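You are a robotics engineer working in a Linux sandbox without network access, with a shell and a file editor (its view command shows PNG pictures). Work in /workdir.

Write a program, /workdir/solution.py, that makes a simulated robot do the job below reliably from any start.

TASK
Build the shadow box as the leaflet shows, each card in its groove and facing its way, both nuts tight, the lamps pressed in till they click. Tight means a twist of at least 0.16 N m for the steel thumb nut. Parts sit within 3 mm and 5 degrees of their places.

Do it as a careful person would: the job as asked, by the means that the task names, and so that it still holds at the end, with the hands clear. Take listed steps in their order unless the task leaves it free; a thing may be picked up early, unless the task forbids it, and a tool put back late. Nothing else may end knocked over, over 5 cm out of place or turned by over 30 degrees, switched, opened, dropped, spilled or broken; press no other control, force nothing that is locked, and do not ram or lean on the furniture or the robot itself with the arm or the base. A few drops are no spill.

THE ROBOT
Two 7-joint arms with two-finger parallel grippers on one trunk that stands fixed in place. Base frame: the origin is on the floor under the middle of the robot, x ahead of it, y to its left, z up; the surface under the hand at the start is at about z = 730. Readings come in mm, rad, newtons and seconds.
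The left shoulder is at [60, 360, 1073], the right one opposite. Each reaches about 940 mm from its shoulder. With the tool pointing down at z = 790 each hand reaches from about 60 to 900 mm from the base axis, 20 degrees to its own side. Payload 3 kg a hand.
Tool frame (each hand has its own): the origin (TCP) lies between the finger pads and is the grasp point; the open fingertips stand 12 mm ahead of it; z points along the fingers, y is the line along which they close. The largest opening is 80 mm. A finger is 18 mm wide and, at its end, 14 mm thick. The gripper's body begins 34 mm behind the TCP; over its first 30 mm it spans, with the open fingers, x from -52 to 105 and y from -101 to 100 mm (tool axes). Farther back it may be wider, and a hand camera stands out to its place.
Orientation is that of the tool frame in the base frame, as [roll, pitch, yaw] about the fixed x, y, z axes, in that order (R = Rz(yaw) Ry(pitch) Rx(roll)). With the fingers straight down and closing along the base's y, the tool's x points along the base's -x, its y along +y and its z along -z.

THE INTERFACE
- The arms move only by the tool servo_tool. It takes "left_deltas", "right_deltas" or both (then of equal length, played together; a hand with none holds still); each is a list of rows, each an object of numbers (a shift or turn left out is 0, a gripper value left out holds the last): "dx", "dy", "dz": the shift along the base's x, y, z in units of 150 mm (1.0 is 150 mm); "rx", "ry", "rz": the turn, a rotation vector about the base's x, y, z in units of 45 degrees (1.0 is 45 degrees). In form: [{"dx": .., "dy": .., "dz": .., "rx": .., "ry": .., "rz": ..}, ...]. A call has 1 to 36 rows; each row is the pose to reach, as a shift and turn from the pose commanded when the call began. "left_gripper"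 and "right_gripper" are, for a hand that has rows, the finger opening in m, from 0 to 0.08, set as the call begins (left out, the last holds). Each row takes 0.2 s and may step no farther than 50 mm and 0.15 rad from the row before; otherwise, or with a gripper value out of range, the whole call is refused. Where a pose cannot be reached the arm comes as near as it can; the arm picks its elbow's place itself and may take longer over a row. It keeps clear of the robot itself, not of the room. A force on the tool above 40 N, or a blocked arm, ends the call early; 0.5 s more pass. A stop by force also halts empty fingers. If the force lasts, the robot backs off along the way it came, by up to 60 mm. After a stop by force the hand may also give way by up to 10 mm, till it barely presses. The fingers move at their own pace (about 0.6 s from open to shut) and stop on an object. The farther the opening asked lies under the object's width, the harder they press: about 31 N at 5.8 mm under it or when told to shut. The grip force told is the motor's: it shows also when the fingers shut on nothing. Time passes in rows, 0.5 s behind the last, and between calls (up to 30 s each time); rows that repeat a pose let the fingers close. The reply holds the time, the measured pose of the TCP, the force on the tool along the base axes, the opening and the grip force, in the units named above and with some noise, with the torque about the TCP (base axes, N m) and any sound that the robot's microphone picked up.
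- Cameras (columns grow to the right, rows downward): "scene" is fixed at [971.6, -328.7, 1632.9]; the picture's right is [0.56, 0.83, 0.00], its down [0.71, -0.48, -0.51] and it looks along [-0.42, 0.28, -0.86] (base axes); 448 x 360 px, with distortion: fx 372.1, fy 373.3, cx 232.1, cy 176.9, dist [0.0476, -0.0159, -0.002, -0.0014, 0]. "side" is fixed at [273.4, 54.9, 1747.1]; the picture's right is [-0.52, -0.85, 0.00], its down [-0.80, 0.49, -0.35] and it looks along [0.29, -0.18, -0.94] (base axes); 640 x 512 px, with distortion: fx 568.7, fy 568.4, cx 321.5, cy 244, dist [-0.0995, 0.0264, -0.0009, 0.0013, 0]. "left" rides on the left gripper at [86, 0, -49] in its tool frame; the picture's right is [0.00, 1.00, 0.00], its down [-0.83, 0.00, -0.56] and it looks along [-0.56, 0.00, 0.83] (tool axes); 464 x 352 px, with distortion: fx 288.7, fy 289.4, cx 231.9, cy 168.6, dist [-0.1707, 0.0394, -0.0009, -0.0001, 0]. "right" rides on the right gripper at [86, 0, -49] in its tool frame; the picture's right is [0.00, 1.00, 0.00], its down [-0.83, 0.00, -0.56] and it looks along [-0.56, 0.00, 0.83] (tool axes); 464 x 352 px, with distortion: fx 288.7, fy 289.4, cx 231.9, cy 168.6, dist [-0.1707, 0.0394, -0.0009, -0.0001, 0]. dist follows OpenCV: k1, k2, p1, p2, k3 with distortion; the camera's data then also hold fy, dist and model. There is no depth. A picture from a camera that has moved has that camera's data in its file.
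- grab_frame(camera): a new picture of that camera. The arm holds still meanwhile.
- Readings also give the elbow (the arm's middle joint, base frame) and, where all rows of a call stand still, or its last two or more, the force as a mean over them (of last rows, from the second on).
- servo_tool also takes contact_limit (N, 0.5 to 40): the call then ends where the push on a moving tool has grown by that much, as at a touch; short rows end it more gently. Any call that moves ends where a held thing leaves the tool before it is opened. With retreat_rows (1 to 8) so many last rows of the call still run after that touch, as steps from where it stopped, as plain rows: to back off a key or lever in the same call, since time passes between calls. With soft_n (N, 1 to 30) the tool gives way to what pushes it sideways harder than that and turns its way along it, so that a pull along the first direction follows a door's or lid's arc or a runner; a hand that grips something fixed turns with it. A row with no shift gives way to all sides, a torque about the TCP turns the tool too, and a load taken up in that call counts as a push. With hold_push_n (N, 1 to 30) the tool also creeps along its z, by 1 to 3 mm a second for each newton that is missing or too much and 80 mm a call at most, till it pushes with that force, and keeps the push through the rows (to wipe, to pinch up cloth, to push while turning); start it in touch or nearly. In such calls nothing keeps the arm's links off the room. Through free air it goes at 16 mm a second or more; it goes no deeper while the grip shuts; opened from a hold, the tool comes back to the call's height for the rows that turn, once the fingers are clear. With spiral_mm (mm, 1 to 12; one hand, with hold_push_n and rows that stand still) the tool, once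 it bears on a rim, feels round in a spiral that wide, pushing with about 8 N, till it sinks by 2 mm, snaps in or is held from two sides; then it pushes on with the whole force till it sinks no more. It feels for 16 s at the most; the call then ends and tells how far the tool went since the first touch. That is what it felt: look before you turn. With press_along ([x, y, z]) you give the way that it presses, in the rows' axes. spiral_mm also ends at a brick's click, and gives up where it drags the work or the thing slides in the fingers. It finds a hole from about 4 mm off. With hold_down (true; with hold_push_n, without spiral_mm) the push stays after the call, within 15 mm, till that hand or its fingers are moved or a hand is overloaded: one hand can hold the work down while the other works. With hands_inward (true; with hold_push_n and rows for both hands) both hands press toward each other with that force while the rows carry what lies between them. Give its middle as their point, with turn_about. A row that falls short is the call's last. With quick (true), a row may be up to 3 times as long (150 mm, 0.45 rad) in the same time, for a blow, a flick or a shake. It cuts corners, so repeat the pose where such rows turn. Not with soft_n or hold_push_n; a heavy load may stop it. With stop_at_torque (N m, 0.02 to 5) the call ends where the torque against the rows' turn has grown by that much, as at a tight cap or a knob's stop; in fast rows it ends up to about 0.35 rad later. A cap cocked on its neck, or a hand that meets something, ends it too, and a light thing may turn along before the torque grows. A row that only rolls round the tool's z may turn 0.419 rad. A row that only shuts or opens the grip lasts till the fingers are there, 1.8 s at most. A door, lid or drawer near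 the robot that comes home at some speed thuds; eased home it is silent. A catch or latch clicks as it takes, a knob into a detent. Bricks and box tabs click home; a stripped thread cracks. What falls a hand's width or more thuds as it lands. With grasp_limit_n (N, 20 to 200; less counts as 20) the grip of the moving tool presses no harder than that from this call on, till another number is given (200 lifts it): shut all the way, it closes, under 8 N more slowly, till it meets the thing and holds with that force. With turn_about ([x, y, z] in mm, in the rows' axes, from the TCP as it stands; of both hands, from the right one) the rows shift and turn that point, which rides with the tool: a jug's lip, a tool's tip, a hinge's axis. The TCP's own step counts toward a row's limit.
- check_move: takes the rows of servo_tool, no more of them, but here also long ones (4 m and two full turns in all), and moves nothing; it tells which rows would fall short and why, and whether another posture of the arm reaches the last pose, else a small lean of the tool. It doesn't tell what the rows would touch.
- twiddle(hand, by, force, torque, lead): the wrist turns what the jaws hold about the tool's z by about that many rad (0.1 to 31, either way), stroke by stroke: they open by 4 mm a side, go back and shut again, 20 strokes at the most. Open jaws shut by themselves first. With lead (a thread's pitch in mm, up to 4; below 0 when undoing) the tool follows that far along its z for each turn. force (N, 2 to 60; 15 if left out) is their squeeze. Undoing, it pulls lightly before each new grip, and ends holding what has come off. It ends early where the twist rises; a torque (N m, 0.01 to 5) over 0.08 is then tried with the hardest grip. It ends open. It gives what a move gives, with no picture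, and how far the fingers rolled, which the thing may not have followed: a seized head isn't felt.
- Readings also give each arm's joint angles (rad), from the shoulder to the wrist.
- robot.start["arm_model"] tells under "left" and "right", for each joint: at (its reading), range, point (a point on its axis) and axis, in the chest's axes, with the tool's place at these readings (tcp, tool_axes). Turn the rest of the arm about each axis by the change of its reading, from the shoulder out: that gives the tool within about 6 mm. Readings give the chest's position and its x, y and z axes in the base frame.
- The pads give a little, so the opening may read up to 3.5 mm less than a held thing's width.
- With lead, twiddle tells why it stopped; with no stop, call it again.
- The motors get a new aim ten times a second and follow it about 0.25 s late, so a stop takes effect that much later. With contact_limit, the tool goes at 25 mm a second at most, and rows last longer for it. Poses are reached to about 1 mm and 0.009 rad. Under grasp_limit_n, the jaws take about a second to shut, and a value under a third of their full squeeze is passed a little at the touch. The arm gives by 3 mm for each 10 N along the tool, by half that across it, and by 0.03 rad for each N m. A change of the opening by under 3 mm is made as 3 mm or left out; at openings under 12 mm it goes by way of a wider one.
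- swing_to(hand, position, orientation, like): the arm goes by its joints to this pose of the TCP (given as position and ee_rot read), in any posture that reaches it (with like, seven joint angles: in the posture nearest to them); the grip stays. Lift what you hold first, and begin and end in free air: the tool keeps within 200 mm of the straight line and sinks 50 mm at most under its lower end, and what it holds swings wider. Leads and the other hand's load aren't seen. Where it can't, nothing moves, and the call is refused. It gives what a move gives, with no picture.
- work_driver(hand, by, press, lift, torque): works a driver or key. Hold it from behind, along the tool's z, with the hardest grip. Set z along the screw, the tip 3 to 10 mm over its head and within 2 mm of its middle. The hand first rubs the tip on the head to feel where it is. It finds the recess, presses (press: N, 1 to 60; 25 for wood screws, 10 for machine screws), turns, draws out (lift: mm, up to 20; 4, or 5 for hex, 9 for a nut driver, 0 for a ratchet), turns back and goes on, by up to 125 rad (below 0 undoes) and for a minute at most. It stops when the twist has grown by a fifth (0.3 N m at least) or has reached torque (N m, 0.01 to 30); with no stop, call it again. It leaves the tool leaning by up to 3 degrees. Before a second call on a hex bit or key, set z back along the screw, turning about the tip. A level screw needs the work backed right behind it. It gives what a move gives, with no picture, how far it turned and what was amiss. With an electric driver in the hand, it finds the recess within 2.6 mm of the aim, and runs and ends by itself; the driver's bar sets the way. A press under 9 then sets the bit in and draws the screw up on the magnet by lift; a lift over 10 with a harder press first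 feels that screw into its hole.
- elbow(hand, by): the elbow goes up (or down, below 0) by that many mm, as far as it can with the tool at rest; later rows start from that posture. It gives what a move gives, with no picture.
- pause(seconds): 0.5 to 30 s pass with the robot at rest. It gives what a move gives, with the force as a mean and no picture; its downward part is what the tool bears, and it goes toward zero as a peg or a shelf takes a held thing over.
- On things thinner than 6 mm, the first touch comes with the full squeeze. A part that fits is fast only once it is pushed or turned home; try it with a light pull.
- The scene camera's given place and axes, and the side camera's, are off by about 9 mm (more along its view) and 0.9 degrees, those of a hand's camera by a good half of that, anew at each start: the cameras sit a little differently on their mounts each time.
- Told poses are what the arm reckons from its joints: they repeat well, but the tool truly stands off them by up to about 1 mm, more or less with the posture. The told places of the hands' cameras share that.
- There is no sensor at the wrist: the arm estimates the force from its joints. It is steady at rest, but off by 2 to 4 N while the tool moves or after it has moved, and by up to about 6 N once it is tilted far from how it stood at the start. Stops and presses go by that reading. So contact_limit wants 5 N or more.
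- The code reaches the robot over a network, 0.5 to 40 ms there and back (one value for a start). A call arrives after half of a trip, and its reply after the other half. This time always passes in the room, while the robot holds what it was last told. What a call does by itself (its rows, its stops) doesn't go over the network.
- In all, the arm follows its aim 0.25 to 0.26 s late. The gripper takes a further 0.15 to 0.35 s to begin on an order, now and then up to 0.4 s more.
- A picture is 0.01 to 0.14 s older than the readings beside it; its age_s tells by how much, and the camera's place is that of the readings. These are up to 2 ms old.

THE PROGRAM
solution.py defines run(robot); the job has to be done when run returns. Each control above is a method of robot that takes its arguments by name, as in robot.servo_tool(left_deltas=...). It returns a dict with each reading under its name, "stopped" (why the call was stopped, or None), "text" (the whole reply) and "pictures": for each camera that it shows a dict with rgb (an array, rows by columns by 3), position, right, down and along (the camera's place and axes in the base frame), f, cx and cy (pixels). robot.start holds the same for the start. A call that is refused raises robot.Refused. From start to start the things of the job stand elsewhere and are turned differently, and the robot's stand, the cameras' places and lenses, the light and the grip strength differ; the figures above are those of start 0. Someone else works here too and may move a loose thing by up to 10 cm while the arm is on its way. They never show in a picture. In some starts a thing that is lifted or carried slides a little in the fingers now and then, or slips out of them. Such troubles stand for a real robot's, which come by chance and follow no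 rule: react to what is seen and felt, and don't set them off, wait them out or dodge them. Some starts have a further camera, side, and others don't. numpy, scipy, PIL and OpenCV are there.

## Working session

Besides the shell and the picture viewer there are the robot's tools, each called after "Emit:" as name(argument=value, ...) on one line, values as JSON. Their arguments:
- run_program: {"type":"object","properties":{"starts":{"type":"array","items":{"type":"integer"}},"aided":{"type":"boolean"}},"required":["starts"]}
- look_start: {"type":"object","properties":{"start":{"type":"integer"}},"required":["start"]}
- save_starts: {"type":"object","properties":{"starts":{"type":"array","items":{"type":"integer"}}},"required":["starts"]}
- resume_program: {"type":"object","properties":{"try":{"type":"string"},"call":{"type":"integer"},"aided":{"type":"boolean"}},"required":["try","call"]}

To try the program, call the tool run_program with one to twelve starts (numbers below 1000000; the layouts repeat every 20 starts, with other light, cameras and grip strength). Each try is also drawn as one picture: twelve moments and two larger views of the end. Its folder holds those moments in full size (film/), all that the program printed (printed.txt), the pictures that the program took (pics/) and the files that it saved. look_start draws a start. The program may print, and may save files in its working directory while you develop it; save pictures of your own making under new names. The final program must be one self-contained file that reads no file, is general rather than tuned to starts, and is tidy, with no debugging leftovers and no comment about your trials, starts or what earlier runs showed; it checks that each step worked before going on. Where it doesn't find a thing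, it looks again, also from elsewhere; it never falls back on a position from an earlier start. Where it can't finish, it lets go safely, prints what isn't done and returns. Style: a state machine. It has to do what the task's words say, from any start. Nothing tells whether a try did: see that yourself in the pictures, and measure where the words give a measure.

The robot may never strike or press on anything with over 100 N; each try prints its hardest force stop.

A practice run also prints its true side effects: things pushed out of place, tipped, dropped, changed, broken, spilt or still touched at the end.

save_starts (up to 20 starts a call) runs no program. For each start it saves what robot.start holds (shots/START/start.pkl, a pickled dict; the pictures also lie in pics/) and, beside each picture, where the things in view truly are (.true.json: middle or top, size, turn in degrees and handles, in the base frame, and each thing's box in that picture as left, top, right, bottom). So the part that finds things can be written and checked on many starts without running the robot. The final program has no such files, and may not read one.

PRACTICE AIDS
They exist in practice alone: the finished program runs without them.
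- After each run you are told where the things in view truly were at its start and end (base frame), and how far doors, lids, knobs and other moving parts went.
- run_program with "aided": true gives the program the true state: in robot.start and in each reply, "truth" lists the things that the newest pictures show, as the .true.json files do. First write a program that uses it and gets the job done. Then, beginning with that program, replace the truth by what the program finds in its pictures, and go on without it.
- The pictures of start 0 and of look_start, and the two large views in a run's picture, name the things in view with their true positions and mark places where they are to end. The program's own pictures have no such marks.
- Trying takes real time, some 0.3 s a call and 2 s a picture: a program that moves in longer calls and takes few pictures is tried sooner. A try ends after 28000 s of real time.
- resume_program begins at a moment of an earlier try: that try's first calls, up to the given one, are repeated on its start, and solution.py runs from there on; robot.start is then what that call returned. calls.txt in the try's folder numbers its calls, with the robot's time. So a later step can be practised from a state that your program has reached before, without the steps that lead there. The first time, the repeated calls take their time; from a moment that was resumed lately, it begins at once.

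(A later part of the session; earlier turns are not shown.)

```bash
cd /workdir; cat src/g_job.py
```

```text
# ---------------------------------------------------------------- the job

STUDS = {'right nut': (0, -76.5), 'left nut': (0, 76.5)}
SOCKETS = {'left lamp': (55.5, 35), 'right lamp': (55.5, -35)}
NUT_TORQUE, LAMP_PUSH = 0.3, 30.0

# Ways of looking: the point looked at, the distance, the yaw (for the right hand) and the pitch.
CASE_VIEWS = [((0, 0, 90), 235, yaw, pitch) for yaw, pitch in
              ((-60, 20), (-25, -8), (10, 25), (45, -5), (80, 22), (115, 0), (150, 20), (185, -5))]
CASE_VIEWS += [((122, 0, 10), 320, 90, 34), ((40, -130, 10), 320, 90, 34), ((-130, -30, 10), 320, 0, 34)]
RACK_VIEWS = [((-80, 215, 90), 230, 0, 10), ((60, 215, 90), 230, 0, 10), ((-17, 215, 100), 270, -90, 30)]
BOARD_VIEWS = [((122, 0, 10), 320, 90, 34), ((70, -200, 10), 320, 90, 34), ((-110, -210, 10), 320, 0, 34),
               ((-130, 0, 10), 320, 0, 34), ((-20, 130, 10), 320, 0, 34)]

# How far before a card the camera stands to look at it.
CARD_VIEWS = 80, 55, 105

# Where to go on after trouble in a state; a state that is not listed is tried again.
AFTER_TROUBLE = {'move_lid': 'survey', 'rake': 'survey',
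                 'take_card': 'check_card', 'insert_card': 'check_card',
                 'take_lid': 'check_lid', 'place_lid': 'check_lid', 'take_part': 'survey', 'move_part': 'survey',
                 'start_nut': 'check_stud', 'tighten_nut': 'check_stud', 'insert_lamp': 'press_lamp'}


class Job:
    """The state machine. A state is a method that does one step, checks it and returns the next state."""

    def __init__(self, robot):
        self.robot = robot
        self.arms = self.right, self.left = Arm(robot, 'right'), Arm(robot, 'left')
        self.to_do = [*GROOVES, 'lid', *STUDS, *SOCKETS]
        self.cards, self.parts, self.lid, self.case = {}, [], None, Frame()
        self.at_work, self.held, self.part = None, None, None
        self.tries, self.failed_grasps = collections.Counter(), []

    def run(self, state):
        while state:
            try:
                state = state()
            except (Trouble, self.robot.Refused) as trouble:
                print(f'{state.__name__}: {trouble}')
                state = self.recover(state)
        print('Not done: ' + ', '.join(self.to_do) if self.to_do else 'The shadow box is built.')

    def count(self, name):
        """Counts a try at something for the item in hand; returns how many came before it."""
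        key = name, len(self.to_do)
        self.tries[key] += 1
        return self.tries[key] - 1

    def recover(self, state):
        """Puts back what is held, lifts the hand clear and chooses where to go on."""
        if self.held and self.holding():
            with only_reported(self.robot):
                self.set_down(self.held)
        with only_reported(self.robot):
            self.lift_clear()
        if state == self.finish:
            return None
        if self.count('trouble') >= 9:
            return self.finish
        return getattr(self, AFTER_TROUBLE.get(state.__name__, state.__name__))

    def choose(self):
        if not self.to_do:
            return self.finish
        if self.to_do[0] in GROOVES:
            return self.take_card
        return self.take_lid if self.to_do[0] == 'lid' else self.take_part

    def done(self):
        print(f'The {self.to_do.pop(0)} is in place.')

    def finish(self):
        self.lift_clear()
        self.park()
        return None

    # ------------------------------------------------------------ common moves

    def large_solids(self, without=None):
        """Everything that stands on the board but the loose nuts and lamps."""
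        solids = FIXTURES + [solid(*at, 0, 0, LAMP_TOP + 1, radius=12) for name, at in SOCKETS.items()
                             if name not in self.to_do]
        if 'pane' in self.to_do:
            solids.append(CARDS_IN_RACK)
        if self.lid not in (None, without):
            solids += lid_solids(self.lid)
        return solids

    def solids(self, without=None):
        return self.large_solids(without) + part_solids(part for part in self.parts if part is not without)

    def go(self, arm, pose, grip=None):
        """Takes a hand over everything to a pose, with the other one out of the way."""
        if self.at_work is not arm:
            self.park()
        self.at_work = arm
        way = route(arm, pose, self.solids(), self.held.level if self.held else LEVEL)
        if way is None:
            raise Trouble(f'there is no free way for the {arm.side} hand')
        arm.move(*way, grip=grip)
        arm.raise_elbow()

    def park(self):
        arm = self.at_work
        if arm:
            self.go(arm, arm.frame.pose_inward(arm.rest))
        self.at_work = None

    def look(self, arm, target, distance, yaw, pitch):
        """A list with the view of a point; it is empty if no pose in reach shows that point."""
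        pose = plan_view(arm, vec(*target), distance, yaw, pitch, self.solids())
        if pose is None:
            return []
        self.go(arm, pose, grip=80)
        return [arm.picture()]

    def look_round(self, arm, ways, turn=0):
        mirror = -1 if arm is self.left else 1
        views = [view for target, distance, yaw, pitch in ways
                 for view in self.look(arm, target, distance, mirror * yaw + turn, pitch)]
        if not views:
            raise Trouble(f'the {arm.side} hand reaches no place to look from')
        return views

    def holding(self):
        return max(0.6, self.held.width - 4.5) < self.held.arm.width < self.held.opening - 3

    def check_hold(self):
        if not self.holding():
            raise Trouble(f'the fingers stand {self.held.arm.width:.1f} mm apart on a thing of {self.held.width} mm')

    def take(self, grasp):
        arm = grasp.arm
        self.go(arm, raised(grasp.pose, 30), grip=grasp.opening)
        if arm.blocked(grasp.pose, 8, 5):
            raise Trouble('the fingers met something on their way down')
        self.held = grasp
        arm.set_grip(0)
        self.check_hold()
        arm.move(raised(grasp.pose, 30), step=10)
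        arm.move(at_height(grasp.pose, grasp.level))
        self.check_hold()

    def lower(self, pose, sideways, slack, step):
        """Lowers what is held to a pose. Where it meets something too early, it tries again a little to each side."""
        arm = self.held.arm
        for steps in sorted(range(-5, 6), key=abs):
            goal = shifted(pose, steps * sideways)
            if steps:
                arm.move(raised(arm.goal, 4), at_height(goal, arm.goal[2] + 4))
            arm.blocked(goal, 7, step)
            self.check_hold()
            if arm.pose[2] < pose[2] + slack:
                return
        raise Trouble('what is held does not go down to its place')

    def set_down(self, release):
        self.go(release.arm, raised(release.pose, 42))
        self.lower(release.pose, 1.2 * attitude(release.pose)[:, 1], 12, 5)
        self.lift_clear()

    def lift_clear(self, opening=None):
        """Lets go of what is held and goes straight up."""
        arm = self.at_work
        if self.held:
            arm.set_grip(opening or self.held.opening)
        self.held = None
        if arm and arm.goal[2] < LEVEL:
            arm.move(at_height(arm.goal, LEVEL))

    def over_case(self, at, z):
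        """The right hand's easiest upright pose over a point of the case."""
        pose = make_pose(self.case.outward([*at, z]))
        return make_pose(pose[:3], self.right.middle_yaw(pose))

    def feel_top(self, at, expected):
        """The height of what stands at a point of the case, felt with shut fingers; None if there is nothing."""
        arm, pose = self.right, self.over_case(at, expected + 12)
        self.go(arm, raised(pose, 22), grip=0)
        return arm.pose[2] - 12 if arm.blocked(raised(pose, -7), 7, 2) else None

    # ------------------------------------------------------------ finding things

    def find_case(self):
        for arm in self.arms:
            arm.move(at_height(arm.goal, arm.rest[2]), arm.rest)
        views = []
        for pose in ((400, -60, 1130, 0, 0, 0), (450, -60, 1150, 0, 22, 0), (450, 200, 1150, 0, 12, 0),
                     (450, -200, 1150, 0, 12, 0)):
            self.left.move(vec(*pose))
            views.append(self.left.picture())
            frame, score = find_board(views)
            if len(views) > 1 and score > 0.6:
                self.left.frame = self.right.frame = frame
                self.at_work = self.left
                return self.measure_left
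        raise Trouble('the case is not in sight')

    def calibrate(self, arm):
        """Finds the case exactly, and with it how the hand's camera sits on its mount."""
        views = self.look_round(arm, CASE_VIEWS, 12 * self.count(arm.side))
        rough, _ = find_board([view.place(Frame(), arm.mount_error) for view in views])
        frame, mount_error, share = calibrate(views, rough, arm.mount_error)
        if share < 0.7 or np.linalg.norm(frame.origin - arm.frame.origin) > 30:
            raise Trouble('the edges of the case are not clear')
        arm.frame, arm.mount_error = frame, mount_error

    def measure_left(self):
        self.calibrate(self.left)
        self.right.frame = self.left.frame
        return self.read_rack

    def read_rack(self):
        self.cards = match_cards(self.look_round(self.left, RACK_VIEWS, -20 * self.count('rack')))
        if not self.cards:
            raise Trouble('the cards in the rack cannot be told apart')
        return self.measure_right

    def measure_right(self):
        self.calibrate(self.right)
        return self.survey

    def measure_case(self):
        """Finds where the case has got to between its cleats."""
        arm = self.right
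        views = self.look_round(arm, CASE_VIEWS[2:7], 12 * self.count('case'))
        spread = vec(2, 2, 0.3, 1, 0, 0, 0, 0, 0, 0)
        frame, _, share = fit_edges(views, case_edges(), arm.frame, arm.mount_error, spread, (6, 3, 2, 2))
        if share < 0.6:
            raise Trouble('the edges of the case are not clear')
        self.case = Frame(*arm.frame.inward(frame.origin)[:2], 0, frame.yaw - arm.frame.yaw)
        return self.survey if self.to_do[0] == 'lid' else self.choose

    def survey(self):
        """Looks over the board for the lid and for the nuts and lamps that are still loose."""
        wanted = collections.Counter(name.split()[1] for name in self.to_do if name in STUDS or name in SOCKETS)
        self.parts, self.lid = [], None
        views = []
        for turn in (0, 70, -70):
            views += self.look_round(self.right, BOARD_VIEWS, turn)
            if 'lid' in self.to_do:
                self.lid = self.lid or find_lid(views, self.large_solids())
            found = find_parts(views, self.large_solids())
            self.parts = [part for kind in wanted for part in [p for p in found if p.kind == kind][:wanted[kind]]]
            if len(self.parts) == sum(wanted.values()) and (self.lid or 'lid' not in self.to_do):
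                break
        return self.clear_gap if 'pane' in self.to_do else self.choose

    def look_closely(self, part):
        views = self.look(self.right, part.at + vec(0, 0, 11), 190, self.right.goal[3], 34)
        found = find_parts(views, self.large_solids()) if views else []
        near = [seen for seen in found if seen.kind == part.kind and np.linalg.norm(seen.at - part.at) < 20]
        if not near:
            raise Trouble(f'the {part.kind} is not where it was')
        part.at, part.yaw = near[0].at, near[0].yaw

    # ------------------------------------------------------------ parts behind the case

    def clear_gap(self):
        """Sees to parts that lie where no hand fits, while there is a card to push them out with."""
        for part in sorted(self.parts, key=lambda part: part.at[1]):
            if part.at[0] > 20 and not easy_to_take(self.arms, part, FIXTURES) and self.count('rake') < 6:
                self.part = part
                way_out = plane(np.arange(0, 161, 10), np.arange(-165, -99, 10), 0)
                in_the_way = self.lid and distance_to(way_out, lid_solids(self.lid)).min() < 0
                return self.move_lid if in_the_way else self.rake
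        return self.choose

    def move_lid(self):
        """Lays the lid aside, clear of the gap's mouth."""
        grasp = self.aim_at_lid()
        release, lid = plan_lid_move(grasp, self.lid, self.solids(self.lid))
        if release:
            self.take(grasp)
            self.set_down(release)
            self.lid = lid
        return self.rake

    def rake(self):
        """Borrows the nearest card, pushes a part along the gap with it and puts it back."""
        arm = self.right
        self.look_closely(self.part)
        stroke = plan_stroke(arm, self.part, self.solids(self.part))
        if stroke is None:
            raise Trouble(f'there is no room to push the {self.part.kind} out')
        self.pick_card(arm, min((self.cards[name] for name in GROOVES if name in self.to_do), key=lambda card: card.x))
        self.go(arm, raised(stroke[0], 25))
        if arm.touch(stroke[0], 7, 5):
            raise Trouble('the card came down on something')
        for pose in stroke[1:]:
            if arm.touch(pose, 9, 5):
                break
        arm.move(shifted(arm.goal, vec(0, 4, 0)))
        self.set_down(self.held.at(raised(self.held.pose, 6)))
        return self.survey

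    # ------------------------------------------------------------ cards

    def look_at_card(self, arm, bar, before):
        """A view of an upright card from a little before its top bar, with both its ends clear of the fingers."""
        side = -1 if arm is self.left else 1
        return self.look(arm, bar + vec(-before, 15 * side, 7), 200, 90 * side, 26)

    def is_in_rack(self, arm, card):
        """Looks whether a card stands in its slot, and where along it."""
        bar = vec(card.x, card.y, BAR_IN_RACK)
        views = [view for before in CARD_VIEWS for view in self.look_at_card(arm, bar, before)]
        if not card.shows(views, *bar):
            return False
        card.y = card_middle(views, card.x, card.y)
        return True

    def pick_card(self, arm, card):
        if card.handled and not self.is_in_rack(arm, card):
            raise Trouble('the card is not in its slot')
        card.handled = True
        self.take(card_grasp(arm, card))

    def take_card(self):
        card = self.cards[self.to_do[0]]

        def fitness(arm):
            pose = card_grasp(arm, card).pose
            return min(arm.ease(pose, at_height(pose, CARD_LEVEL)), 0.3) + 0.1 * (arm is self.at_work)

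        self.pick_card(max(self.arms, key=fitness), card)
        return self.insert_card

    def insert_card(self):
        arm = self.held.arm
        at_rim = self.case.pose_outward(vec(GROOVES[self.to_do[0]], 0, RIM + CARD_GRIP, *self.held.pose[3:]))
        self.go(arm, raised(at_rim, 11))
        self.lower(raised(at_rim, -15), 1.5 * attitude(at_rim)[:, 0], 4, 2.5)
        if arm.blocked(at_height(arm.goal, RIM + LOW_GRIP), 7, 5):
            raise Trouble('the card sticks in its groove')
        self.check_hold()
        self.lift_clear(14)
        return self.check_card

    def check_card(self):
        """Looks whether the card stands in its groove, or else whether it is back in its slot."""
        arm, name = self.at_work or self.right, self.to_do[0]
        bar = self.case.outward([GROOVES[name], 0, BAR_IN_GROOVE])
        if self.cards[name].shows(self.look_at_card(arm, bar, CARD_VIEWS[self.count('card') % 3]), *bar):
            self.done()
            return self.measure_case if self.to_do[0] == 'lid' else self.choose
        if not self.is_in_rack(arm, self.cards[name]):
            raise Trouble(f'the {name} shows neither in its groove nor in its slot')
        return self.measure_case

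    # ------------------------------------------------------------ lid

    def aim_at_lid(self):
        """Brings the open hand just over the lid's handle and returns the grasp."""
        if self.lid is None:
            raise Trouble('the lid is not in sight')
        views = self.look(self.right, self.lid.origin, 230, 45, 34)
        lid, agreeing = fit_lid(views[0], self.lid, 5) if views else (None, 0)
        if agreeing < 3:
            raise Trouble('the lid is not where it was')
        self.lid = lid
        choices = [(lid_grasp(self.right, lid, 90), 0), (lid_grasp(self.right, lid, -90), 1)]
        grasp = best_grasp(choices, self.solids(lid))
        if grasp is None:
            raise Trouble('there is no room to take the lid')
        self.go(self.right, raised(grasp.pose, 30), grip=grasp.opening)
        if not fit_lid(self.right.picture(), lid, 3)[1]:
            raise Trouble('the lid is not under the hand')
        return grasp

    def take_lid(self):
        self.take(self.aim_at_lid())
        return self.place_lid

    def place_lid(self):
        arm = self.right
        seated = lid_grasp(arm, self.case.moved(0, 0, LID_TOP, 0), self.held.pose[3] - self.lid.yaw).pose
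        self.go(arm, raised(seated, 29))
        arm.touch(raised(seated, -4))
        if arm.pose[2] > seated[2] + 8:
            arm.press(10, spiral_mm=4)
            arm.touch(at_height(arm.goal, seated[2] - 4))
        self.check_hold()
        if arm.pose[2] > seated[2] + 8:
            raise Trouble('the lid does not go over the studs')
        self.lift_clear()
        return self.check_lid

    def check_lid(self):
        """Feels for the handle: the lid may lie flat on the case, too high on the studs or not there at all."""
        top = self.feel_top((-5, 0), HANDLE_TOP)
        self.lift_clear()
        if top is None:
            return self.measure_case
        if top > HANDLE_TOP + 3:
            self.lid = self.case.moved(0, 0, top - HANDLE_TOP + LID_TOP, 0)
            return self.take_lid
        self.lid = None
        self.done()
        return self.read_sockets

    def read_sockets(self):
        """Takes the case's place from the open lamp holes in its lid."""
        holes = np.array([(*at, 5) for name, at in SOCKETS.items() if name in self.to_do])
        lid = self.case.moved(0, 0, LID_TOP, 0)
        views = self.look(self.right, lid.outward([50, 0, 0]), 170, 45 + 45 * (self.count('sockets') % 4), 34)
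        lid, agreeing = fit_lid(views[0], lid, 5, holes) if views else (None, 0)
        if agreeing < len(holes):
            raise Trouble('the lamp holes are not in sight')
        self.case = Frame(*lid.origin[:2], 0, lid.yaw)
        return self.choose

    # ------------------------------------------------------------ nuts and lamps

    def pick_part(self, part, grasp):
        self.part = part
        self.parts.remove(part)
        try:
            self.take(grasp)
        except Trouble:
            self.failed_grasps.append(grasp.pose)
            raise
        self.failed_grasps.clear()

    def take_part(self):
        """Takes a part of the kind that is next, or else one that is in its way."""
        if self.count('take') > 12:
            return self.finish
        kind = self.to_do[0].split()[1]
        wanted = [part for part in self.parts if part.kind == kind]
        in_the_way = [part for part in self.parts if part.kind != kind
                      and any(np.linalg.norm(part.at - other.at) < 130 for other in wanted)]
        for part in wanted + in_the_way:
            if plan_grasp(self.arms, part, self.solids(part))[0]:
                self.look_closely(part)
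                grasp, working = plan_grasp(self.arms, part, self.solids(part), self.failed_grasps)
                if grasp:
                    self.pick_part(part, grasp)
                    if not working or part.kind != kind or grasp.arm is self.left:
                        return self.move_part
                    return self.start_nut if kind == 'nut' else self.insert_lamp
        self.failed_grasps.clear()
        raise Trouble(f'no {kind} can be taken')

    def move_part(self):
        release, part = plan_set_down(self.held, self.part, self.right, self.solids())
        if release is None:
            raise Trouble(f'there is no free place for the {self.part.kind}')
        self.set_down(release)
        self.parts.insert(0, part)
        return self.take_part

    def start_nut(self):
        """Sets the nut on the stud's tip, feeling for it where need be, and leaves the fingers round it."""
        arm, on_tip = self.right, self.over_case(STUDS[self.to_do[0]], STUD_TOP + LOW_GRIP)
        self.go(arm, raised(on_tip, 10))
        arm.touch(raised(on_tip, -9), 6, 2)
        sank = arm.pose[2] > on_tip[2] - 4 and 'sank' in (arm.press(8, spiral_mm=4) or '')
        self.check_hold()
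        if arm.pose[2] > on_tip[2] + (2 if sank else -4):
            raise Trouble('the nut does not go onto the stud')
        arm.set_grip(self.held.opening)
        self.held = None
        arm.move(raised(on_tip, -5), step=3)
        return self.tighten_nut

    def check_stud(self):
        """Feels whether there is a nut on the stud."""
        arm, stud = self.right, STUDS[self.to_do[0]]
        top = self.feel_top(stud, NUT_TOP) or NUT_TOP
        arm.move(self.over_case(stud, top + 16))
        arm.set_grip(37)
        width = 0 if arm.blocked(self.over_case(stud, top + 3)) else arm.set_grip(0)
        arm.set_grip(37)
        if width > 20:
            return self.tighten_nut
        self.lift_clear()
        return self.survey

    def tighten_nut(self):
        arm, stud = self.right, STUDS[self.to_do[0]]
        for _ in range(5):
            if arm.goal[2] < NUT_TOP + 3:
                arm.move(at_height(arm.goal, NUT_TOP + 4))
            stopped = arm.twiddle(by=31, force=15, torque=NUT_TORQUE, lead=1)
            if stopped:
                break
        if 'torque asked for' not in (stopped or ''):
            raise Trouble(f'the nut does not get tight: {stopped}')
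        self.lift_clear()
        top = self.feel_top(stud, NUT_TOP)
        if top is None or top > NUT_TOP + 2.5:
            raise Trouble('the nut does not lie on the lid')
        self.done()
        return self.read_sockets

    def insert_lamp(self):
        arm, socket = self.right, self.case.outward([*SOCKETS[self.to_do[0]], LID_TOP])
        entry = plan_lamp_entry(self.held, self.part, socket, self.solids())
        if entry is None:
            raise Trouble('there is no room to put the lamp in')
        self.go(arm, raised(entry.pose, 22))
        self.check_hold()
        arm.sounds = ''
        arm.touch(entry.pose, 7, 2)
        if arm.pose[2] > entry.pose[2] + 6:
            arm.press(8, spiral_mm=5, press_along=[0, 0, -1])
        if arm.pose[2] > entry.pose[2] + 6:
            raise Trouble('the lamp does not go into its hole')
        self.lift_clear()
        return self.press_lamp

    def press_lamp(self):
        """Presses the lamp in with shut fingers. Where no click is heard, its height over the lid has to tell."""
        arm, socket = self.right, SOCKETS[self.to_do[0]]
        if self.feel_top(socket, LAMP_TOP) is None:
            self.lift_clear()
            return self.survey
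        arm.press(LAMP_PUSH, rows=15)
        if 'snap' not in arm.sounds:
            arm.touch(raised(arm.goal, -3), 6, 0.5)
        self.lift_clear()
        if 'snap' not in arm.sounds:
            lamp, lid = self.feel_top(socket, LAMP_TOP), self.feel_top((40, 0), LID_TOP)
            if lamp is None or lid is None or lamp - lid > LAMP_TOP - LID_TOP + 0.5:
                raise Trouble('the lamp does not click home')
        self.done()
        return self.read_sockets if self.to_do else self.finish


def run(robot):
    job = Job(robot)
    job.run(job.find_case)
```

```bash
cd /workdir; cat src/d3_cards.py src/d2_parts.py
```

```text
# ---------------------------------------------------------------- telling the cards apart

# In the order of the leaflet, back groove first. A tint holds the logarithms of brightness, red over
# green and blue over green, less their means over the eight cards.
CARD_TINTS = {'blue card': (-0.52, -0.35, 0.64), 'gold card': (0.23, 0.34, -0.77), 'grey card': (0.19, 0.08, 0.11),
              'teal card': (-0.26, -1.05, 0.11), 'green card': (-0.35, -0.67, -0.31), 'red card': (-0.70, 1.46, 0.13),
              'white card': (0.70, 0.11, 0.01), 'pane': (0.70, 0.07, 0.08)}
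GROOVES = dict(zip(CARD_TINTS, np.arange(35.0, -64, -14)))
SLOTS, RACK_Y = np.arange(-143.0, 110, 36), 215.0

# The height of a card's plain top bar when it stands in the rack and in its groove.
BAR_IN_RACK, BAR_IN_GROOVE = 93.0, 103.0


class Card:
    """A card's place in the rack and the tint it shows there."""

    def __init__(self, x, tint):
        self.x, self.y, self.tint, self.handled = x, RACK_Y, tint, False

    def shows(self, views, x, y, z):
        """Whether the card's top bar is seen at a place. The deeper a colour, the more it changes with the light."""
        return any(tint_gap(band_tints(views, x, y, z), self.tint) < 0.4 + 0.3 * np.hypot(*self.tint[1:]))


def tint_of(rgb):
    red, green, blue = np.moveaxis(np.log(rgb + 2), -1, 0)
    return np.stack([(red + green + blue) / 3, red - green, blue - green], -1)


def band_tints(views, x, y, z):
    """The tints seen along a level band of an upright card; one row for each view that sees it well."""
    points = plane([x], y + np.arange(-52, 53, 4), z)[0] + vec(0, 0, 1) * np.array([-2, 0, 2])[:, None, None]
    rows = []
    for view in views:
        toward = view.position - points[1].mean(0)
        rgb, free = view.sample(points + vec(np.sign(toward[0]), 0, 0))
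        if free.mean() > 0.5 and 0.15 < abs(toward[0]) / toward[2] < 2:
            rows.append(tint_of(np.median(rgb[free], 0)))
    return np.array(rows).reshape(-1, 3)


def tint_gap(first, second):
    return np.linalg.norm((first - second) * vec(0.25, 1, 1), axis=-1)


def match_cards(views):
    """The cards in the rack by their names; None where they cannot be told apart."""
    rows = [band_tints(views, x, RACK_Y, BAR_IN_RACK) for x in SLOTS]
    if not all(map(len, rows)):
        return None
    tints = np.array([row.mean(0) for row in rows])
    gaps = tint_gap(np.array(list(CARD_TINTS.values()))[:, None], tints - tints.mean(0))
    cards, slots = linear_sum_assignment(gaps ** 2)
    if gaps[cards, slots].max() > 0.6:
        return None
    return {name: Card(SLOTS[k], tints[k]) for name, k in zip(CARD_TINTS, slots)}


def card_middle(views, x, y):
    """Where a card stands along its slot: its side bars have the tint of its top bar, and what flanks them has not."""
    ys, out = y + np.arange(-110, 110.1, 0.5), np.abs(np.arange(-74, 74.1, 0.5))
    bars, flanks = np.abs(out - 63.5) < 3.5, np.abs(np.abs(out - 63.5) - 7.5) < 2
    score = 0
    for view in views:
        face = x + np.sign(view.position[0] - x)
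        rgb, free = view.sample(np.concatenate([plane([face], ys, BAR_IN_RACK + up) for up in range(-18, 3, 2)]))
        tints = tint_of(cv2.GaussianBlur(rgb, (0, 0), 1.0))
        unlike = np.tanh(tint_gap(tints[:5], np.median(tints[-3:, 140:-140], (0, 1))) / 0.3)
        score += np.correlate(np.where(free[:5], unlike, 0.5).mean(0), flanks / flanks.sum() - bars / bars.sum())
    return ys[len(out) // 2 + score.argmax()]


# ---------------------------------------------------------------- finding the loose parts

class Part:
    """A nut, or a lamp on its side: 'at' is the middle of the nut or of the lamp's head, 'yaw' the stem's way."""

    def __init__(self, kind, at, yaw=0.0, score=0.0):
        self.kind, self.at, self.yaw, self.score = kind, vec(*at[:2], 0), yaw, score

    def solids(self):
        if self.kind == 'nut':
            return [solid(*self.at[:2], 0, 0, 13, radius=12.5)]
        stem = self.at + 17.5 * heading(self.yaw)
        return [solid(*self.at[:2], 10, 11, 22, self.yaw), solid(*stem[:2], 7.5, 0, 16, self.yaw, 5)]


def part_solids(parts):
    return [block for part in parts for block in part.solids()]


def circle(count):
    angles = np.linspace(0, 2 * np.pi, count, endpoint=False)
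    return np.c_[np.cos(angles), np.sin(angles), 0 * angles]


def shifts(reach, step):
    ticks = np.arange(-reach, reach + step / 2, step)
    return plane(ticks, ticks, 0).reshape(-1, 3)


def contrast(view, image, points, normals, moves, width, cap):
    """For each move of an outline and each of its points, by how much the image is higher outside than inside."""
    outside, inside = (view.project(points + side * width * normals + moves[:, None]) for side in (1, -1))
    free = View.pick(view.free, outside) * View.pick(view.free, inside)
    return np.tanh((View.pick(image, outside) - View.pick(image, inside)) / cap) * free


def fit_hole(view, middle, radius, reach):
    """The middle of a dark, level hole near a point, and how clear it is (up to 1)."""
    ring = circle(24)
    for span, step, width in ((reach, 0.75, 1.8), (0.8, 0.1, 1.2)):
        moves = shifts(span, step)
        score = contrast(view, view.light, middle + radius * ring, ring, moves, width, 0.8)
        best = score.mean(1).argmax()
        middle = middle + moves[best]
    return middle, np.sort(score[best])[:12].mean()


def fit_nut(view, at):
    middle, score = fit_hole(view, vec(*at[:2], 13), 3.25, 2.25)
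    return Part('nut', middle, 0.0, score)


def lamp_outlines(view, at, yaw):
    """Points and outward normals on the outlines of a lamp's head and stem, at the height of its axis."""
    ring, hulls, outlines = circle(20)[:, [2, 0, 1]], [], []
    for sections in (((-10, 10), (-8.5, 11), (10, 11)), ((10, 4.75), (25.5, 4.75), (28.7, 3.3), (30, 0))):
        body = Frame(*at[:2], 11, yaw).outward(np.vstack([radius * ring + vec(x, 0, 0) for x, radius in sections]))
        rays = body - view.position
        flat = view.position + rays * (11 - view.position[2]) / rays[:, 2:]
        hulls.append(cv2.convexHull(flat[:, :2].astype(np.float32))[:, 0])
    for hull, other in zip(hulls, hulls[::-1]):
        loop = np.r_[hull, hull[:1]].astype(float)
        run = np.r_[0, np.linalg.norm(np.diff(loop, axis=0), axis=1).cumsum()]
        points = np.stack([np.interp(np.linspace(0, run[-1], 32, endpoint=False), run, c) for c in loop.T], 1)
        tangents = np.roll(points, -1, 0) - np.roll(points, 1, 0)
        normals = np.c_[tangents[:, 1], -tangents[:, 0], np.zeros(32)] / np.linalg.norm(tangents, axis=1)[:, None]
        own = np.array([cv2.pointPolygonTest(other, tuple(p), True) < -1 for p in points])
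        own |= ~own.any()
        outlines.append((np.c_[points, np.full(32, 11.0)][own], normals[own]))
    return outlines


def fit_lamp(view, at):
    """The lamp whose dark head lies near a point."""
    best = Part('lamp', at, 0.0, -1.0)
    for turn, turn_step, reach, step, width in ((180, 10, 6, 2, 3.0), (10, 2.5, 2, 0.5, 1.5), (2, 1, 0.5, 0.25, 1.2)):
        moves, rough, best = shifts(reach, step), best, Part('lamp', at, 0.0, -1.0)
        for yaw in rough.yaw + np.arange(-turn, turn + 0.1, turn_step):
            head, stem = lamp_outlines(view, rough.at, yaw)
            score = (contrast(view, view.light, *head, moves, width, 0.5).mean(1)
                     - contrast(view, view.cream, *stem, moves, width, 0.7).mean(1)) / 2
            if score.max() > best.score:
                best = Part('lamp', rough.at + moves[score.argmax()], wrap(yaw), score.max())
    return best


def beyond(image, way):
    """A map of what lies a step away from each cell."""
    return np.roll(image, tuple(-np.round(way[:2]).astype(int)), (0, 1))


def disc(radius):
    return cv2.getStructuringElement(cv2.MORPH_ELLIPSE, (2 * radius + 1, 2 * radius + 1))


def hole_map(light):
    """High where a dark spot has a lighter ring all round it."""
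    return np.min([beyond(light, 7.5 * way) for way in circle(8)], 0) - light


def lamp_map(light, cream):
    """High where a dark head has a cream stem on some side."""
    head, scores = cv2.dilate(light, disc(4)), []
    light, cream = (cv2.GaussianBlur(image, (0, 0), 1.5) for image in (light, cream))
    for along in circle(24):
        across = vec(-along[1], along[0], 0)
        board = np.mean([beyond(light, 18 * way) for way in (across, -across, -along)], 0)
        stem = beyond(cream, 21 * along) - np.maximum(*(beyond(cream, 21 * along + k * across) for k in (11, -11)))
        scores.append(np.sqrt(np.clip(board - head, 0, 2) * np.clip(stem, 0, 2)))
    return np.max(scores, 0)


def find_parts(views, solids):
    """The nuts and lamps that lie on the board in these views, the clearest first."""
    grid = plane(np.arange(-216, 198), np.arange(-346, 347), 12)
    on_board = np.pad(np.ones(np.subtract(grid.shape[:2], 60)), 30)
    holes, lamps, weights = [], [], []
    for view in views:
        pixels = view.project(grid)
        light = cv2.GaussianBlur(View.pick(view.light, pixels), (0, 0), 1.1)
        free = (View.pick(view.beside(solids), pixels) > 0.999).astype(np.uint8)
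        distance = np.linalg.norm(grid - view.position, axis=-1)
        steep = (view.position[2] - 12) / distance
        holes.append(hole_map(light))
        lamps.append(lamp_map(light, View.pick(view.cream, pixels)))
        weights.append(on_board * cv2.erode(free, disc(8)) * (steep > 0.55) * (200 * steep / distance) ** 4)
    weights, guesses, parts = np.array(weights), [], []
    for fit, images, least in ((fit_lamp, lamps, 0.15), (fit_nut, holes, 0.08)):
        answer = ((weights * images).sum(0) / np.maximum(weights.sum(0), 0.02)).astype(np.float32)
        for _ in range(8):
            i, j = np.unravel_index(answer.argmax(), answer.shape)
            if answer[i, j] < least:
                break
            cv2.circle(answer, (int(j), int(i)), 15, 0, -1)
            guesses.append(fit(views[weights[:, i, j].argmax()], grid[i, j]))
    for part in sorted(guesses, key=lambda guess: -guess.score):
        if part.score > 0.47 and distance_to(part.at, solids + part_solids(parts)) > 3:
            parts.append(part)
    return parts


# The lamp holes and the stud holes: x, y and radius.
LID_HOLES = np.array([(55.5, 35, 5), (55.5, -35, 5), (0, 76.5, 3.7), (0, -76.5, 3.7)])


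def lid_solids(lid):
    return [solid(*lid.origin[:2], 74, 85, 6, lid.yaw), solid(*lid.outward([-5, 0, 0])[:2], 9, 31, 24, lid.yaw)]


def fit_lid(view, lid, reach, holes=LID_HOLES):
    """Moves a lid's frame (on its top face) onto its holes; returns it with the number of holes that agree."""
    found = [fit_hole(view, lid.outward([x, y, 0]), radius, reach) for x, y, radius in holes]
    clear = np.array([score > 0.2 for _, score in found])
    if not clear.any():
        return lid, 0
    model, seen = holes[clear, :2] @ [1, 1j], np.array([at for at, _ in found])[clear, :2] @ [1, 1j]
    turn = ((seen - seen.mean()) * np.conj(model - model.mean())).sum() + np.exp(1j * np.radians(lid.yaw))
    turn /= abs(turn)
    middle = seen.mean() - turn * model.mean()
    agreeing = (np.abs(middle + turn * model - seen) < 1.5).sum()
    return Frame(middle.real, middle.imag, lid.origin[2], np.degrees(np.angle(turn))), agreeing


def find_lid(views, solids):
    """The frame of the lid where it lies on the board, or None."""
    xs, ys, reach = np.arange(-260, 260, 3.0), np.arange(-420, 200, 3.0), np.arange(-135, 136, 3.0)
    pixels = [view.project(plane(xs, ys, 6)) for view in views]
    free = [View.pick(view.beside(solids), p) for view, p in zip(views, pixels)]
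    wood = sum(View.pick(wood_map(view), p) * f for view, p, f in zip(views, pixels, free)) / np.maximum(sum(free), 1)
    guesses = []
    for yaw in range(0, 180, 3):
        edge = (np.abs(Frame(yaw=yaw).inward(plane(reach, reach, 0))[..., :2]) - vec(73, 84)).max(-1)
        inside, rim = edge < 0, (edge > 0) & (edge < 12)
        score = cv2.filter2D(wood, -1, inside / inside.sum() - 0.5 * rim / rim.sum(), borderType=cv2.BORDER_CONSTANT)
        score[(np.abs(xs) > 130)[:, None] | (ys < -290)] = 0
        i, j = np.unravel_index(score.argmax(), score.shape)
        guesses.append((score[i, j], xs[i], ys[j], yaw))
    _, x, y, yaw = max(guesses)
    views = sorted(views, key=lambda view: np.linalg.norm(view.position - vec(x, y, 0)))
    for view, turn in itertools.product(views, (0, 180, 90, 270)):
        lid, agreeing = fit_lid(view, Frame(x, y, 6, yaw + turn), 9)
        if agreeing >= 3:
            return lid
    return None
```

```bash
cd /workdir; cat src/e_space.py src/f_grasp.py; cat dev/watch.py; cat dev/fake.py
```

```text
# ---------------------------------------------------------------- room for the hand

def box_edges(x, y, z, spacing=7.0):
    ticks = [np.linspace(a, b, int(abs(b - a) / spacing) + 2) for a, b in (x, y, z)]
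    points = np.stack(np.meshgrid(*ticks, indexing='ij'), -1).reshape(-1, 3)
    return points[((points == vec(x[0], y[0], z[0])) | (points == vec(x[1], y[1], z[1]))).sum(1) >= 2]


def finger_points(opening):
    half = opening / 2
    return np.vstack([box_edges(x, (side * (half + y[0]), side * (half + y[1])), z, 5) for side in (1, -1)
                      for x, y, z in (((-9, 9), (0, 14), (-8, 12)), ((-10, 10), (10, 26), (-34, -22)))])


def body_points():
    """The gripper's body, its camera and the wrist, in tool axes."""
    outline = np.array([(28, -91), (71, -65), (94, -49), (106, -67), (83, -82)], float)
    camera = [(x, y, z) for a, b in zip(outline, outline[1:]) for x, z in np.linspace(a, b, 5) for y in (-13, 0, 13)]
    wrist = [(44 * np.cos(a), 44 * np.sin(a), z) for a in np.linspace(0, 2 * np.pi, 16, endpoint=False)
             for z in np.linspace(-107, -250, 7)]
    blocks = [box_edges((-20, 20), (-103, 103), (-107, -34), 10), box_edges((-7, 7), (-103, 103), (-34, -34), 10),
              box_edges((-52, -28), (-16, 16), (-80, -44)), box_edges((-30, 30), (-90, 90), (-150, -110), 20)]
    return np.vstack([*blocks, camera, wrist])


BODY = body_points()


def solid(x, y, half_x, half_y, top, yaw=0.0, radius=0.0):
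    """An upright block on the board, with its outline grown by a radius."""
    return Frame(x, y, top, yaw), vec(half_x, half_y), radius


FIXTURES = [
    solid(0, 0, 74, 85, LID_TOP), solid(-5, 0, 9, 31, HANDLE_TOP),                     # the case with its lid
    solid(0, 0, 83, 26, 8), solid(0, 0, 26, 94, 8),                                    # the cleats round it
    solid(0, 76.5, 0, 0, 131, radius=13), solid(0, -76.5, 0, 0, 131, radius=13),       # the studs with their nuts
    solid(-17, 152.5, 159, 8, 30), solid(-17, 277.5, 159, 8, 30),                      # the rails of the rack
    solid(-106, -220, 0, 0, 22, radius=12), solid(-106, -280, 0, 0, 22, radius=12),    # two wooden cups
    solid(0, -640, 300, 305, 25), solid(166, -640, 25, 300, 50)]                       # the work beside the board
CARDS_IN_RACK = solid(-17, 215, 128, 69, 100)


def distance_to(points, solids):
    """How far each point stands off the solids and the leaflet."""
    x, y, z = np.moveaxis(points, -1, 0)
    gap = np.maximum.reduce([(169 + 0.577 * z - x) * 0.866, np.abs(y) - 210, z - 265])
    for frame, half, radius in solids:
        local = frame.inward(points)
        out = np.abs(local[..., :2]) - half
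        beside = np.linalg.norm(np.maximum(out, 0), axis=-1) + np.minimum(out.max(-1), 0) - radius
        gap = np.minimum(gap, np.maximum(beside, local[..., 2]))
    return gap


def hand_room(pose, opening, solids):
    """The least gap round the hand at a pose; the way straight up from it is at least as free."""
    axes = attitude(pose)
    body, fingers = BODY @ axes.T + pose[:3], finger_points(opening) @ axes.T + pose[:3]
    return min(distance_to(np.r_[body, fingers], solids).min(), body[:, 2].min() + 4)


def reachable(arm, pose, solids, least=0.1):
    """Whether the joints reach a pose with ease, with the forearm clear of everything."""
    joints = arm.joints(pose)
    if arm.linkage.margin(joints) < least:
        return False
    _, _, points, axes = arm.linkage.forward(joints)
    forearm = arm.frame.inward(np.r_[np.linspace(points[3], points[5], 5), points[5] + np.outer((-85, 85), axes[5])])
    return min(distance_to(forearm, solids).min(), forearm[:, 2].min()) > 68


def route(arm, pose, solids, level):
    """Waypoints to a pose: straight up to a level, across, straight down. None if there is no way."""
    start = arm.goal
    if np.abs(pose - start).max() < 2:
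        return [pose]
    outward = (start[:2] + pose[:2]) / 2 - arm.frame.inward(arm.linkage.shoulder)[:2]
    comfort = outward * (520 / np.linalg.norm(outward) - 1)
    for rise, detour in itertools.product((0, 50, 100), (None, 0, 0.5, 1)):
        way = [at_height(end, max(end[2], level + rise)) for end in (start, pose)]
        if detour is not None:
            middle = (way[0] + way[1]) / 2
            way.insert(1, make_pose(middle[:3] + detour * vec(*comfort, 0), middle[3]))
        between = [p for a, b in zip(way, way[1:]) for p in np.linspace(a, b, 7)[1:-1]] + way[1:]
        if all(hand_room(p, 80, solids) > 10 and reachable(arm, p, solids, 0.05) for p in between):
            return way + [pose]
    return None


# ---------------------------------------------------------------- planning grasps

# The heights at which the hand travels, and how far over a thing's underside it grips.
LEVEL, CARD_LEVEL = 185.0, 236.0
LOW_GRIP, CARD_GRIP = 14.0, 92.0
LAMP_TILT = 45.0
SORTING_PLACE = vec(60, -215, 0)


class Grasp:
    """A way to take a thing: the arm, its pose, the thing's width, the opening beforehand and the level to carry at."""

    def __init__(self, arm, pose, width, opening, level=LEVEL):
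        self.arm, self.pose, self.width, self.opening, self.level = arm, arm.unwound(pose), width, opening, level

    def at(self, pose):
        return Grasp(self.arm, pose, self.width, self.opening, self.level)

    def room(self, solids):
        return hand_room(self.pose, self.opening, solids)

    def straddles(self, part):
        """Whether the open fingers come down beside a part without touching it."""
        fingers = finger_points(self.opening) @ attitude(self.pose).T + self.pose[:3]
        return distance_to(fingers, part.solids()).min() > 1.5

    def in_reach(self, solids):
        return all(reachable(self.arm, pose, solids) for pose in (self.pose, at_height(self.pose, self.level)))

    def fits(self, solids, room=3.0):
        return self.room(solids) >= room and self.in_reach(solids)


def low_pose(at, yaw, pitch):
    """The pose with the pads round a point and the fingertips just over the board."""
    tilt = np.radians(abs(pitch))
    pose = make_pose(vec(*at[:2], 2 + 12 * np.cos(tilt) + 9 * np.sin(tilt)), yaw, pitch)
    return shifted(pose, -3 * attitude(pose)[:, 2] * vec(1, 1, 0))


def working_grasps(arm, part):
    """Grasps from which a part goes straight into the box.

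    A nut is taken upright. A lamp is taken leaning over its head, so that its stem points down
    once the hand leans as far the other way.
    """
    if part.kind == 'lamp':
        return [Grasp(arm, low_pose(part.at, part.yaw + 180, LAMP_TILT), 22, 34)]
    return [Grasp(arm, low_pose(part.at, yaw, 0), 25, 37) for yaw in range(0, 360, 10)]


def other_grasps(arm, part):
    """Grasps that are only good for moving a part into the open, each with what speaks against it.

    A lamp may be taken end to end, by its head or by its stem.
    """
    if part.kind == 'nut':
        ways = [(0, turn, 25, 37, 0) for turn in range(0, 360, 10)]
    else:
        ways = [(10, side + skew, 40, 50 + abs(skew) / 4, 6 + abs(skew) / 4)
                for side in (90, -90) for skew in (0, 18, -18)]
        ways += [(along, end + skew, width, opening + abs(skew) / 4, cost + abs(skew) / 6)
                 for along, width, opening, cost in ((0, 22, 34, 0), (0, 22, 29, 2.5), (6, 22, 31, 3), (22, 9.5, 19, 4),
                                                     (22, 9.5, 29, 4.5), (27, 9.5, 19, 6))
                 for end in (0, 180) for skew in (0, 15, -15, 30, -30, 42, -42)]
    choices = [(Grasp(arm, low_pose(part.at + along * heading(part.yaw), part.yaw + turn, pitch), width, opening),
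                cost + abs(pitch) / 12)
               for along, turn, width, opening, cost in ways for pitch in (0, 12, -12, 24, -24, -32, 35, 45, 50)]
    return [(grasp, cost) for grasp, cost in choices if grasp.straddles(part)]


def best_grasp(choices, solids):
    rooms = [grasp.room(solids) for grasp, _ in choices]
    for k in np.argsort([cost - min(room, 10) for room, (_, cost) in zip(rooms, choices)], kind='stable'):
        if rooms[k] >= 2 and choices[k][0].in_reach(solids):
            return choices[k][0]
    return None


def plan_grasp(arms, part, solids, failed=()):
    """The best grasp on a part, or None, and whether the part can go straight into the box from it.

    A grasp that is like two of the failed poses is left out.
    """
    def best(choices):
        return best_grasp([(grasp, cost) for grasp, cost in choices
                           if sum(np.abs(grasp.pose - pose).max() < 14 for pose in failed) < 2], solids)

    for arm in arms:
        grasp = best((way, abs(way.pose[3] - arm.middle_yaw(way.pose)) / 90) for way in working_grasps(arm, part))
        if grasp and grasp.room(solids) >= 5:
            return grasp, True
        grasp = best(other_grasps(arm, part))
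        if grasp:
            return grasp, False
    return None, False


def easy_to_take(arms, part, solids):
    grasp, _ = plan_grasp(arms, part, solids)
    return grasp is not None and grasp.room(solids) >= 4


def plan_set_down(grasp, part, worker, solids):
    """A free place for a held part, if may be one where the worker can take it for the box.

    Returns the release and the part as it will lie.
    """
    in_hand = 90 * np.round((part.yaw - grasp.pose[3]) / 90)
    offset = (part.at - grasp.pose[:3]) @ about_z(grasp.pose[3])
    places = plane(np.arange(-160, 121, 20), np.arange(-295, 66, 20), 0).reshape(-1, 3)
    places = sorted(places[distance_to(places, solids) > 40], key=lambda place: np.linalg.norm(place - SORTING_PLACE))
    second_best = []
    for place, turn in itertools.product(places, (0, -30, 30, -60, 60, 180, 150, -150, -90, 90, 120, -120)):
        moved = Part(part.kind, place, 105 + turn)
        yaw = moved.yaw - in_hand
        release = grasp.at(make_pose(place - about_z(yaw) @ offset, yaw, grasp.pose[4]))
        if release.fits(solids, 8):
            if any(second.fits(solids, 8) for second in working_grasps(worker, moved)):
                return release, moved
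            second_best.append((release, moved))
    return second_best[0] if second_best else (None, None)


def card_grasp(arm, card):
    """The grasp on a card's top bar. The hand keeps this yaw, so the card goes in facing as it stood in the rack."""
    return Grasp(arm, vec(card.x, card.y, CARD_GRIP, 90 if arm.side == 'right' else -90, 0, 0), 2, 20, CARD_LEVEL)


def lid_grasp(arm, lid, side):
    return Grasp(arm, lid.pose_outward(vec(-5, 0, LOW_GRIP, side, 0, 0)), 16, 36)


def outline(frame, half_x, half_y):
    return frame.outward(box_edges((-half_x, half_x), (-half_y, half_y), (0, 0)))


def plan_lid_move(grasp, lid, solids):
    """A release that leaves the lid clear of the way out of the gap, and the lid as it will lie."""
    for x, yaw in itertools.product((60, 80, 40, 20, 0), (90, -90)):
        place = Frame(x, -250, 6, yaw)
        release = lid_grasp(grasp.arm, place, grasp.pose[3] - lid.yaw)
        if distance_to(outline(place, 73, 84) - vec(0, 0, 5), solids).min() > 4 and release.fits(solids):
            return release, place
    return None, None


def plan_stroke(arm, part, solids):
    """The poses of a stroke with a card that pushes a part out of the gap between the case and the leaflet.

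    The card is wider than the gap, so it stands slantwise, and the part drifts toward its trailing end.
    That end runs along the case and close round its corner. Where there is no room to start like that,
    the part is first pushed a little way with the opposite slant.
    """
    for slant, track in ((-53, [(127, 200), (127, -85), (118, -105), (118, -142), (85, -146), (61, -164)]),
                         (53, [(127, 200), (127, -40)])):
        back, track = heading(slant + 90)[:2], np.array(track, float)
        behind = 5 + max((block.outward(box_corners((-x, x), (-y, y), [0]))[:, :2] @ back).max() + radius
                         for block, (x, y), radius in part.solids())
        start = [np.interp(-behind, -track @ back, values) for values in track.T]
        stroke = [arm.unwound(vec(*point, CARD_GRIP + 7.5, slant % 180, 0, 0))
                  for point in (start, *track[track @ back < behind])]
        edge = outline(Frame(*start, 8.5, slant), 68, 1)
        if len(stroke) > 1 and distance_to(edge, solids).min() > 0 and all(reachable(arm, p, solids) for p in stroke):
            return stroke
    return None


def plan_lamp_entry(grasp, part, socket, solids):
    """The pose at which a held lamp stands upright with its stem 12 mm deep in a socket."""
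    head = (part.at + vec(0, 0, 11) - grasp.pose[:3]) @ attitude(grasp.pose)
    choices = []
    for yaw in range(0, 360, 5):
        pose = make_pose(socket + vec(0, 0, 18), yaw, -LAMP_TILT)
        choices.append((grasp.at(shifted(pose, -attitude(pose) @ head)), abs(wrap(yaw - 115)) / 30))
    return best_grasp(choices, solids)


def plan_view(arm, target, distance, yaw, pitch, solids):
    """A pose in reach that looks at a point, as near to the wanted way of looking as may be."""
    changes = itertools.product((0, 20, -20, 45, -45, 90, -90, 135, -135, 180), (0, -8, 8, -16, 16, -24), (0, 50, 100))
    for turn, lift, farther in sorted(changes, key=lambda c: abs(c[0]) / 20 + abs(c[1]) / 6 + c[2] / 30):
        pose = arm.unwound(viewpoint(target, distance + farther, yaw + turn, pitch + lift))
        if hand_room(pose, 80, solids) > 22 and Grasp(arm, pose, 0, 80, max(pose[2], LEVEL)).in_reach(solids):
            return pose
    return None
# logs every state, tags pictures, stores the job's state for resuming
def _wrap(name):
    f=getattr(Job,name)
    def g(self):
        r=self.robot; r.tag=name+'_'+(self.to_do[0].replace(' ','') if self.to_do else '')
        r.states.append(dict(n=r.n,state=name,blob=_dump(self)))
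        r.log.write(f"{r.n} t{r.last['clock']:.0f} real{time.time()-T0:.0f} {name} {self.to_do[:1]}\n"); r.log.flush()
        return f(self)
    g.__name__=name; setattr(Job,name,g)
def _dump(j):
    F=lambda f: None if f is None else [*f.origin.tolist(),float(f.yaw)]
    P=lambda p: None if p is None else [p.kind,p.at.tolist(),float(p.yaw)]
    h=j.held
    return dict(arms=[(F(a.frame),a.mount_error.tolist()) for a in j.arms],to_do=list(j.to_do),cards={k:(float(c.x),c.tint.tolist(),float(c.y),c.handled) for k,c in (j.cards or {}).items()},
        parts=[P(p) for p in j.parts],lid=F(j.lid),case=F(j.case),at=j.at_work and j.at_work.side,part=P(j.part),
        held=h and [h.arm.side,h.pose.tolist(),h.width,h.opening,h.level])
def _card(x,t,y=215.,h=True):
    c=Card(x,vec(*t)); c.y,c.handled=y,h; return c
def _load(j,b):
    F=lambda f: None if f is None else Frame(*f)
    P=lambda p: None if p is None else Part(p[0],vec(*p[1]),p[2])
    for a,(f,e) in zip(j.arms,b['arms']): a.frame,a.mount_error=F(f),vec(*e)
    j.to_do=b['to_do']; j.cards={k:_card(*v) for k,v in b['cards'].items()}; j.parts=[P(p) for p in b['parts']]
    j.lid,j.case,j.part=F(b['lid']),F(b['case']),P(b['part']); j.at_work=b['at'] and getattr(j,b['at'])
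    h=b['held']; j.held=h and Grasp(getattr(j,h[0]),vec(*h[1]),*h[2:])
import inspect,time
T0=time.time()
for _n,_f in list(vars(Job).items()):
    if inspect.isfunction(_f) and list(inspect.signature(_f).parameters)==['self'] and _n not in('run','park','holding','check_hold','done','solids_on_board','aim_at_lid','choose'): _wrap(_n)
RESUME=None
LOG=[]
def note(*a): LOG[0].write('   > '+' '.join(str(x) for x in a)+'\n'); LOG[0].flush()
_ft=Job.feel_top
def _feel(self,at,e):
    t=_ft(self,at,e); note('top',at,e,t and round(t,2)); return t
Job.feel_top=_feel
_sh=Card.shows
def _shows(self,v,x,y,z):
    note('tint',round(x),round(y,1),z,np.round(tint_gap(band_tints(v,x,y,z),self.tint).astype(float),2).tolist()); return _sh(self,v,x,y,z)
Card.shows=_shows
_tk=Job.take
def _take(self,g):
    note('take',g.arm.side,g.pose,'w',g.width,'o',g.opening,'room',round(g.room(self.solids(self.lid if g.width==16 else None)),1)); return _tk(self,g)
Job.take=_take
_sd=Job.set_down
def _down(self,g):
    note('down',g.pose); return _sd(self,g)
Job.set_down=_down
_fp=find_parts
def find_parts(v,s):
    P=_fp(v,s); note('parts',len(v),[(p.kind,*np.round(p.at[:2],1).tolist(),round(p.yaw),round(float(p.score),2)) for p in P]); return P
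_fe=fit_edges
def fit_edges(*a):
    f,e,sh=_fe(*a); note('edges',f.origin,round(f.yaw,2),e,round(sh,2)); return f,e,sh
_fb=find_board
def find_board(*a):
    f,sc=_fb(*a); note('board',f.origin,f.yaw,round(float(sc),2)); return f,sc
_mc=match_cards
def match_cards(v):
    c=_mc(v)
    if c:
        t=np.array([k.tint for k in c.values()]); note('cards',[float(k.x) for k in c.values()]==[109,1,-107,-35,73,-143,-71,37],np.round((t[7]-t[6]).astype(float),2).tolist(),np.round(tint_gap(np.array(list(CARD_TINTS.values())),t-t.mean(0)),2).max())
    return c
_rc=Job.recover
def _rec(self,state):
    import sys; note('TROUBLE',state.__name__,sys.exc_info()[1]); return _rc(self,state)
Job.recover=_rec
Job.done=lambda self: self.to_do.pop(0)
def go(robot):
    robot.states=[]; robot.log=open('states.txt','w'); LOG.append(robot.log); j=Job(robot); j.first=j.find_case
    try:
        if RESUME:
            robot.n=RESUME['n']; _load(j,RESUME['blob']); j.first=getattr(j,RESUME['state'])
        j.run(j.first)
    finally: pickle.dump(robot.states,open('states.pkl','wb'))
exec(open('/workdir/dev/data.py').read())
import json
class Fake:
    def __init__(s,i): s.start=pickle.load(open(f'/workdir/shots/{i}/start.pkl','rb'))
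def layout(i):
    th={}
    for f in glob.glob(f'/workdir/shots/{i}/pics/*.true.json'):
        for t in json.load(open(f))['things']: th[(t['name'],tuple(t['centre']))]=t
    L=list(th.values()); c=[t for t in L if 'case' in t['name']][0]; F=Frame(*c['centre'][:2],739)
    r=Fake(i); A=[Arm(r,'right'),Arm(r,'left')]
    for a in A: a.frame=F
    return F,A,[(k,F.inward(t['centre']),t['yaw']) for t in L for k in('nut','lamp') if k in t['name']]
```

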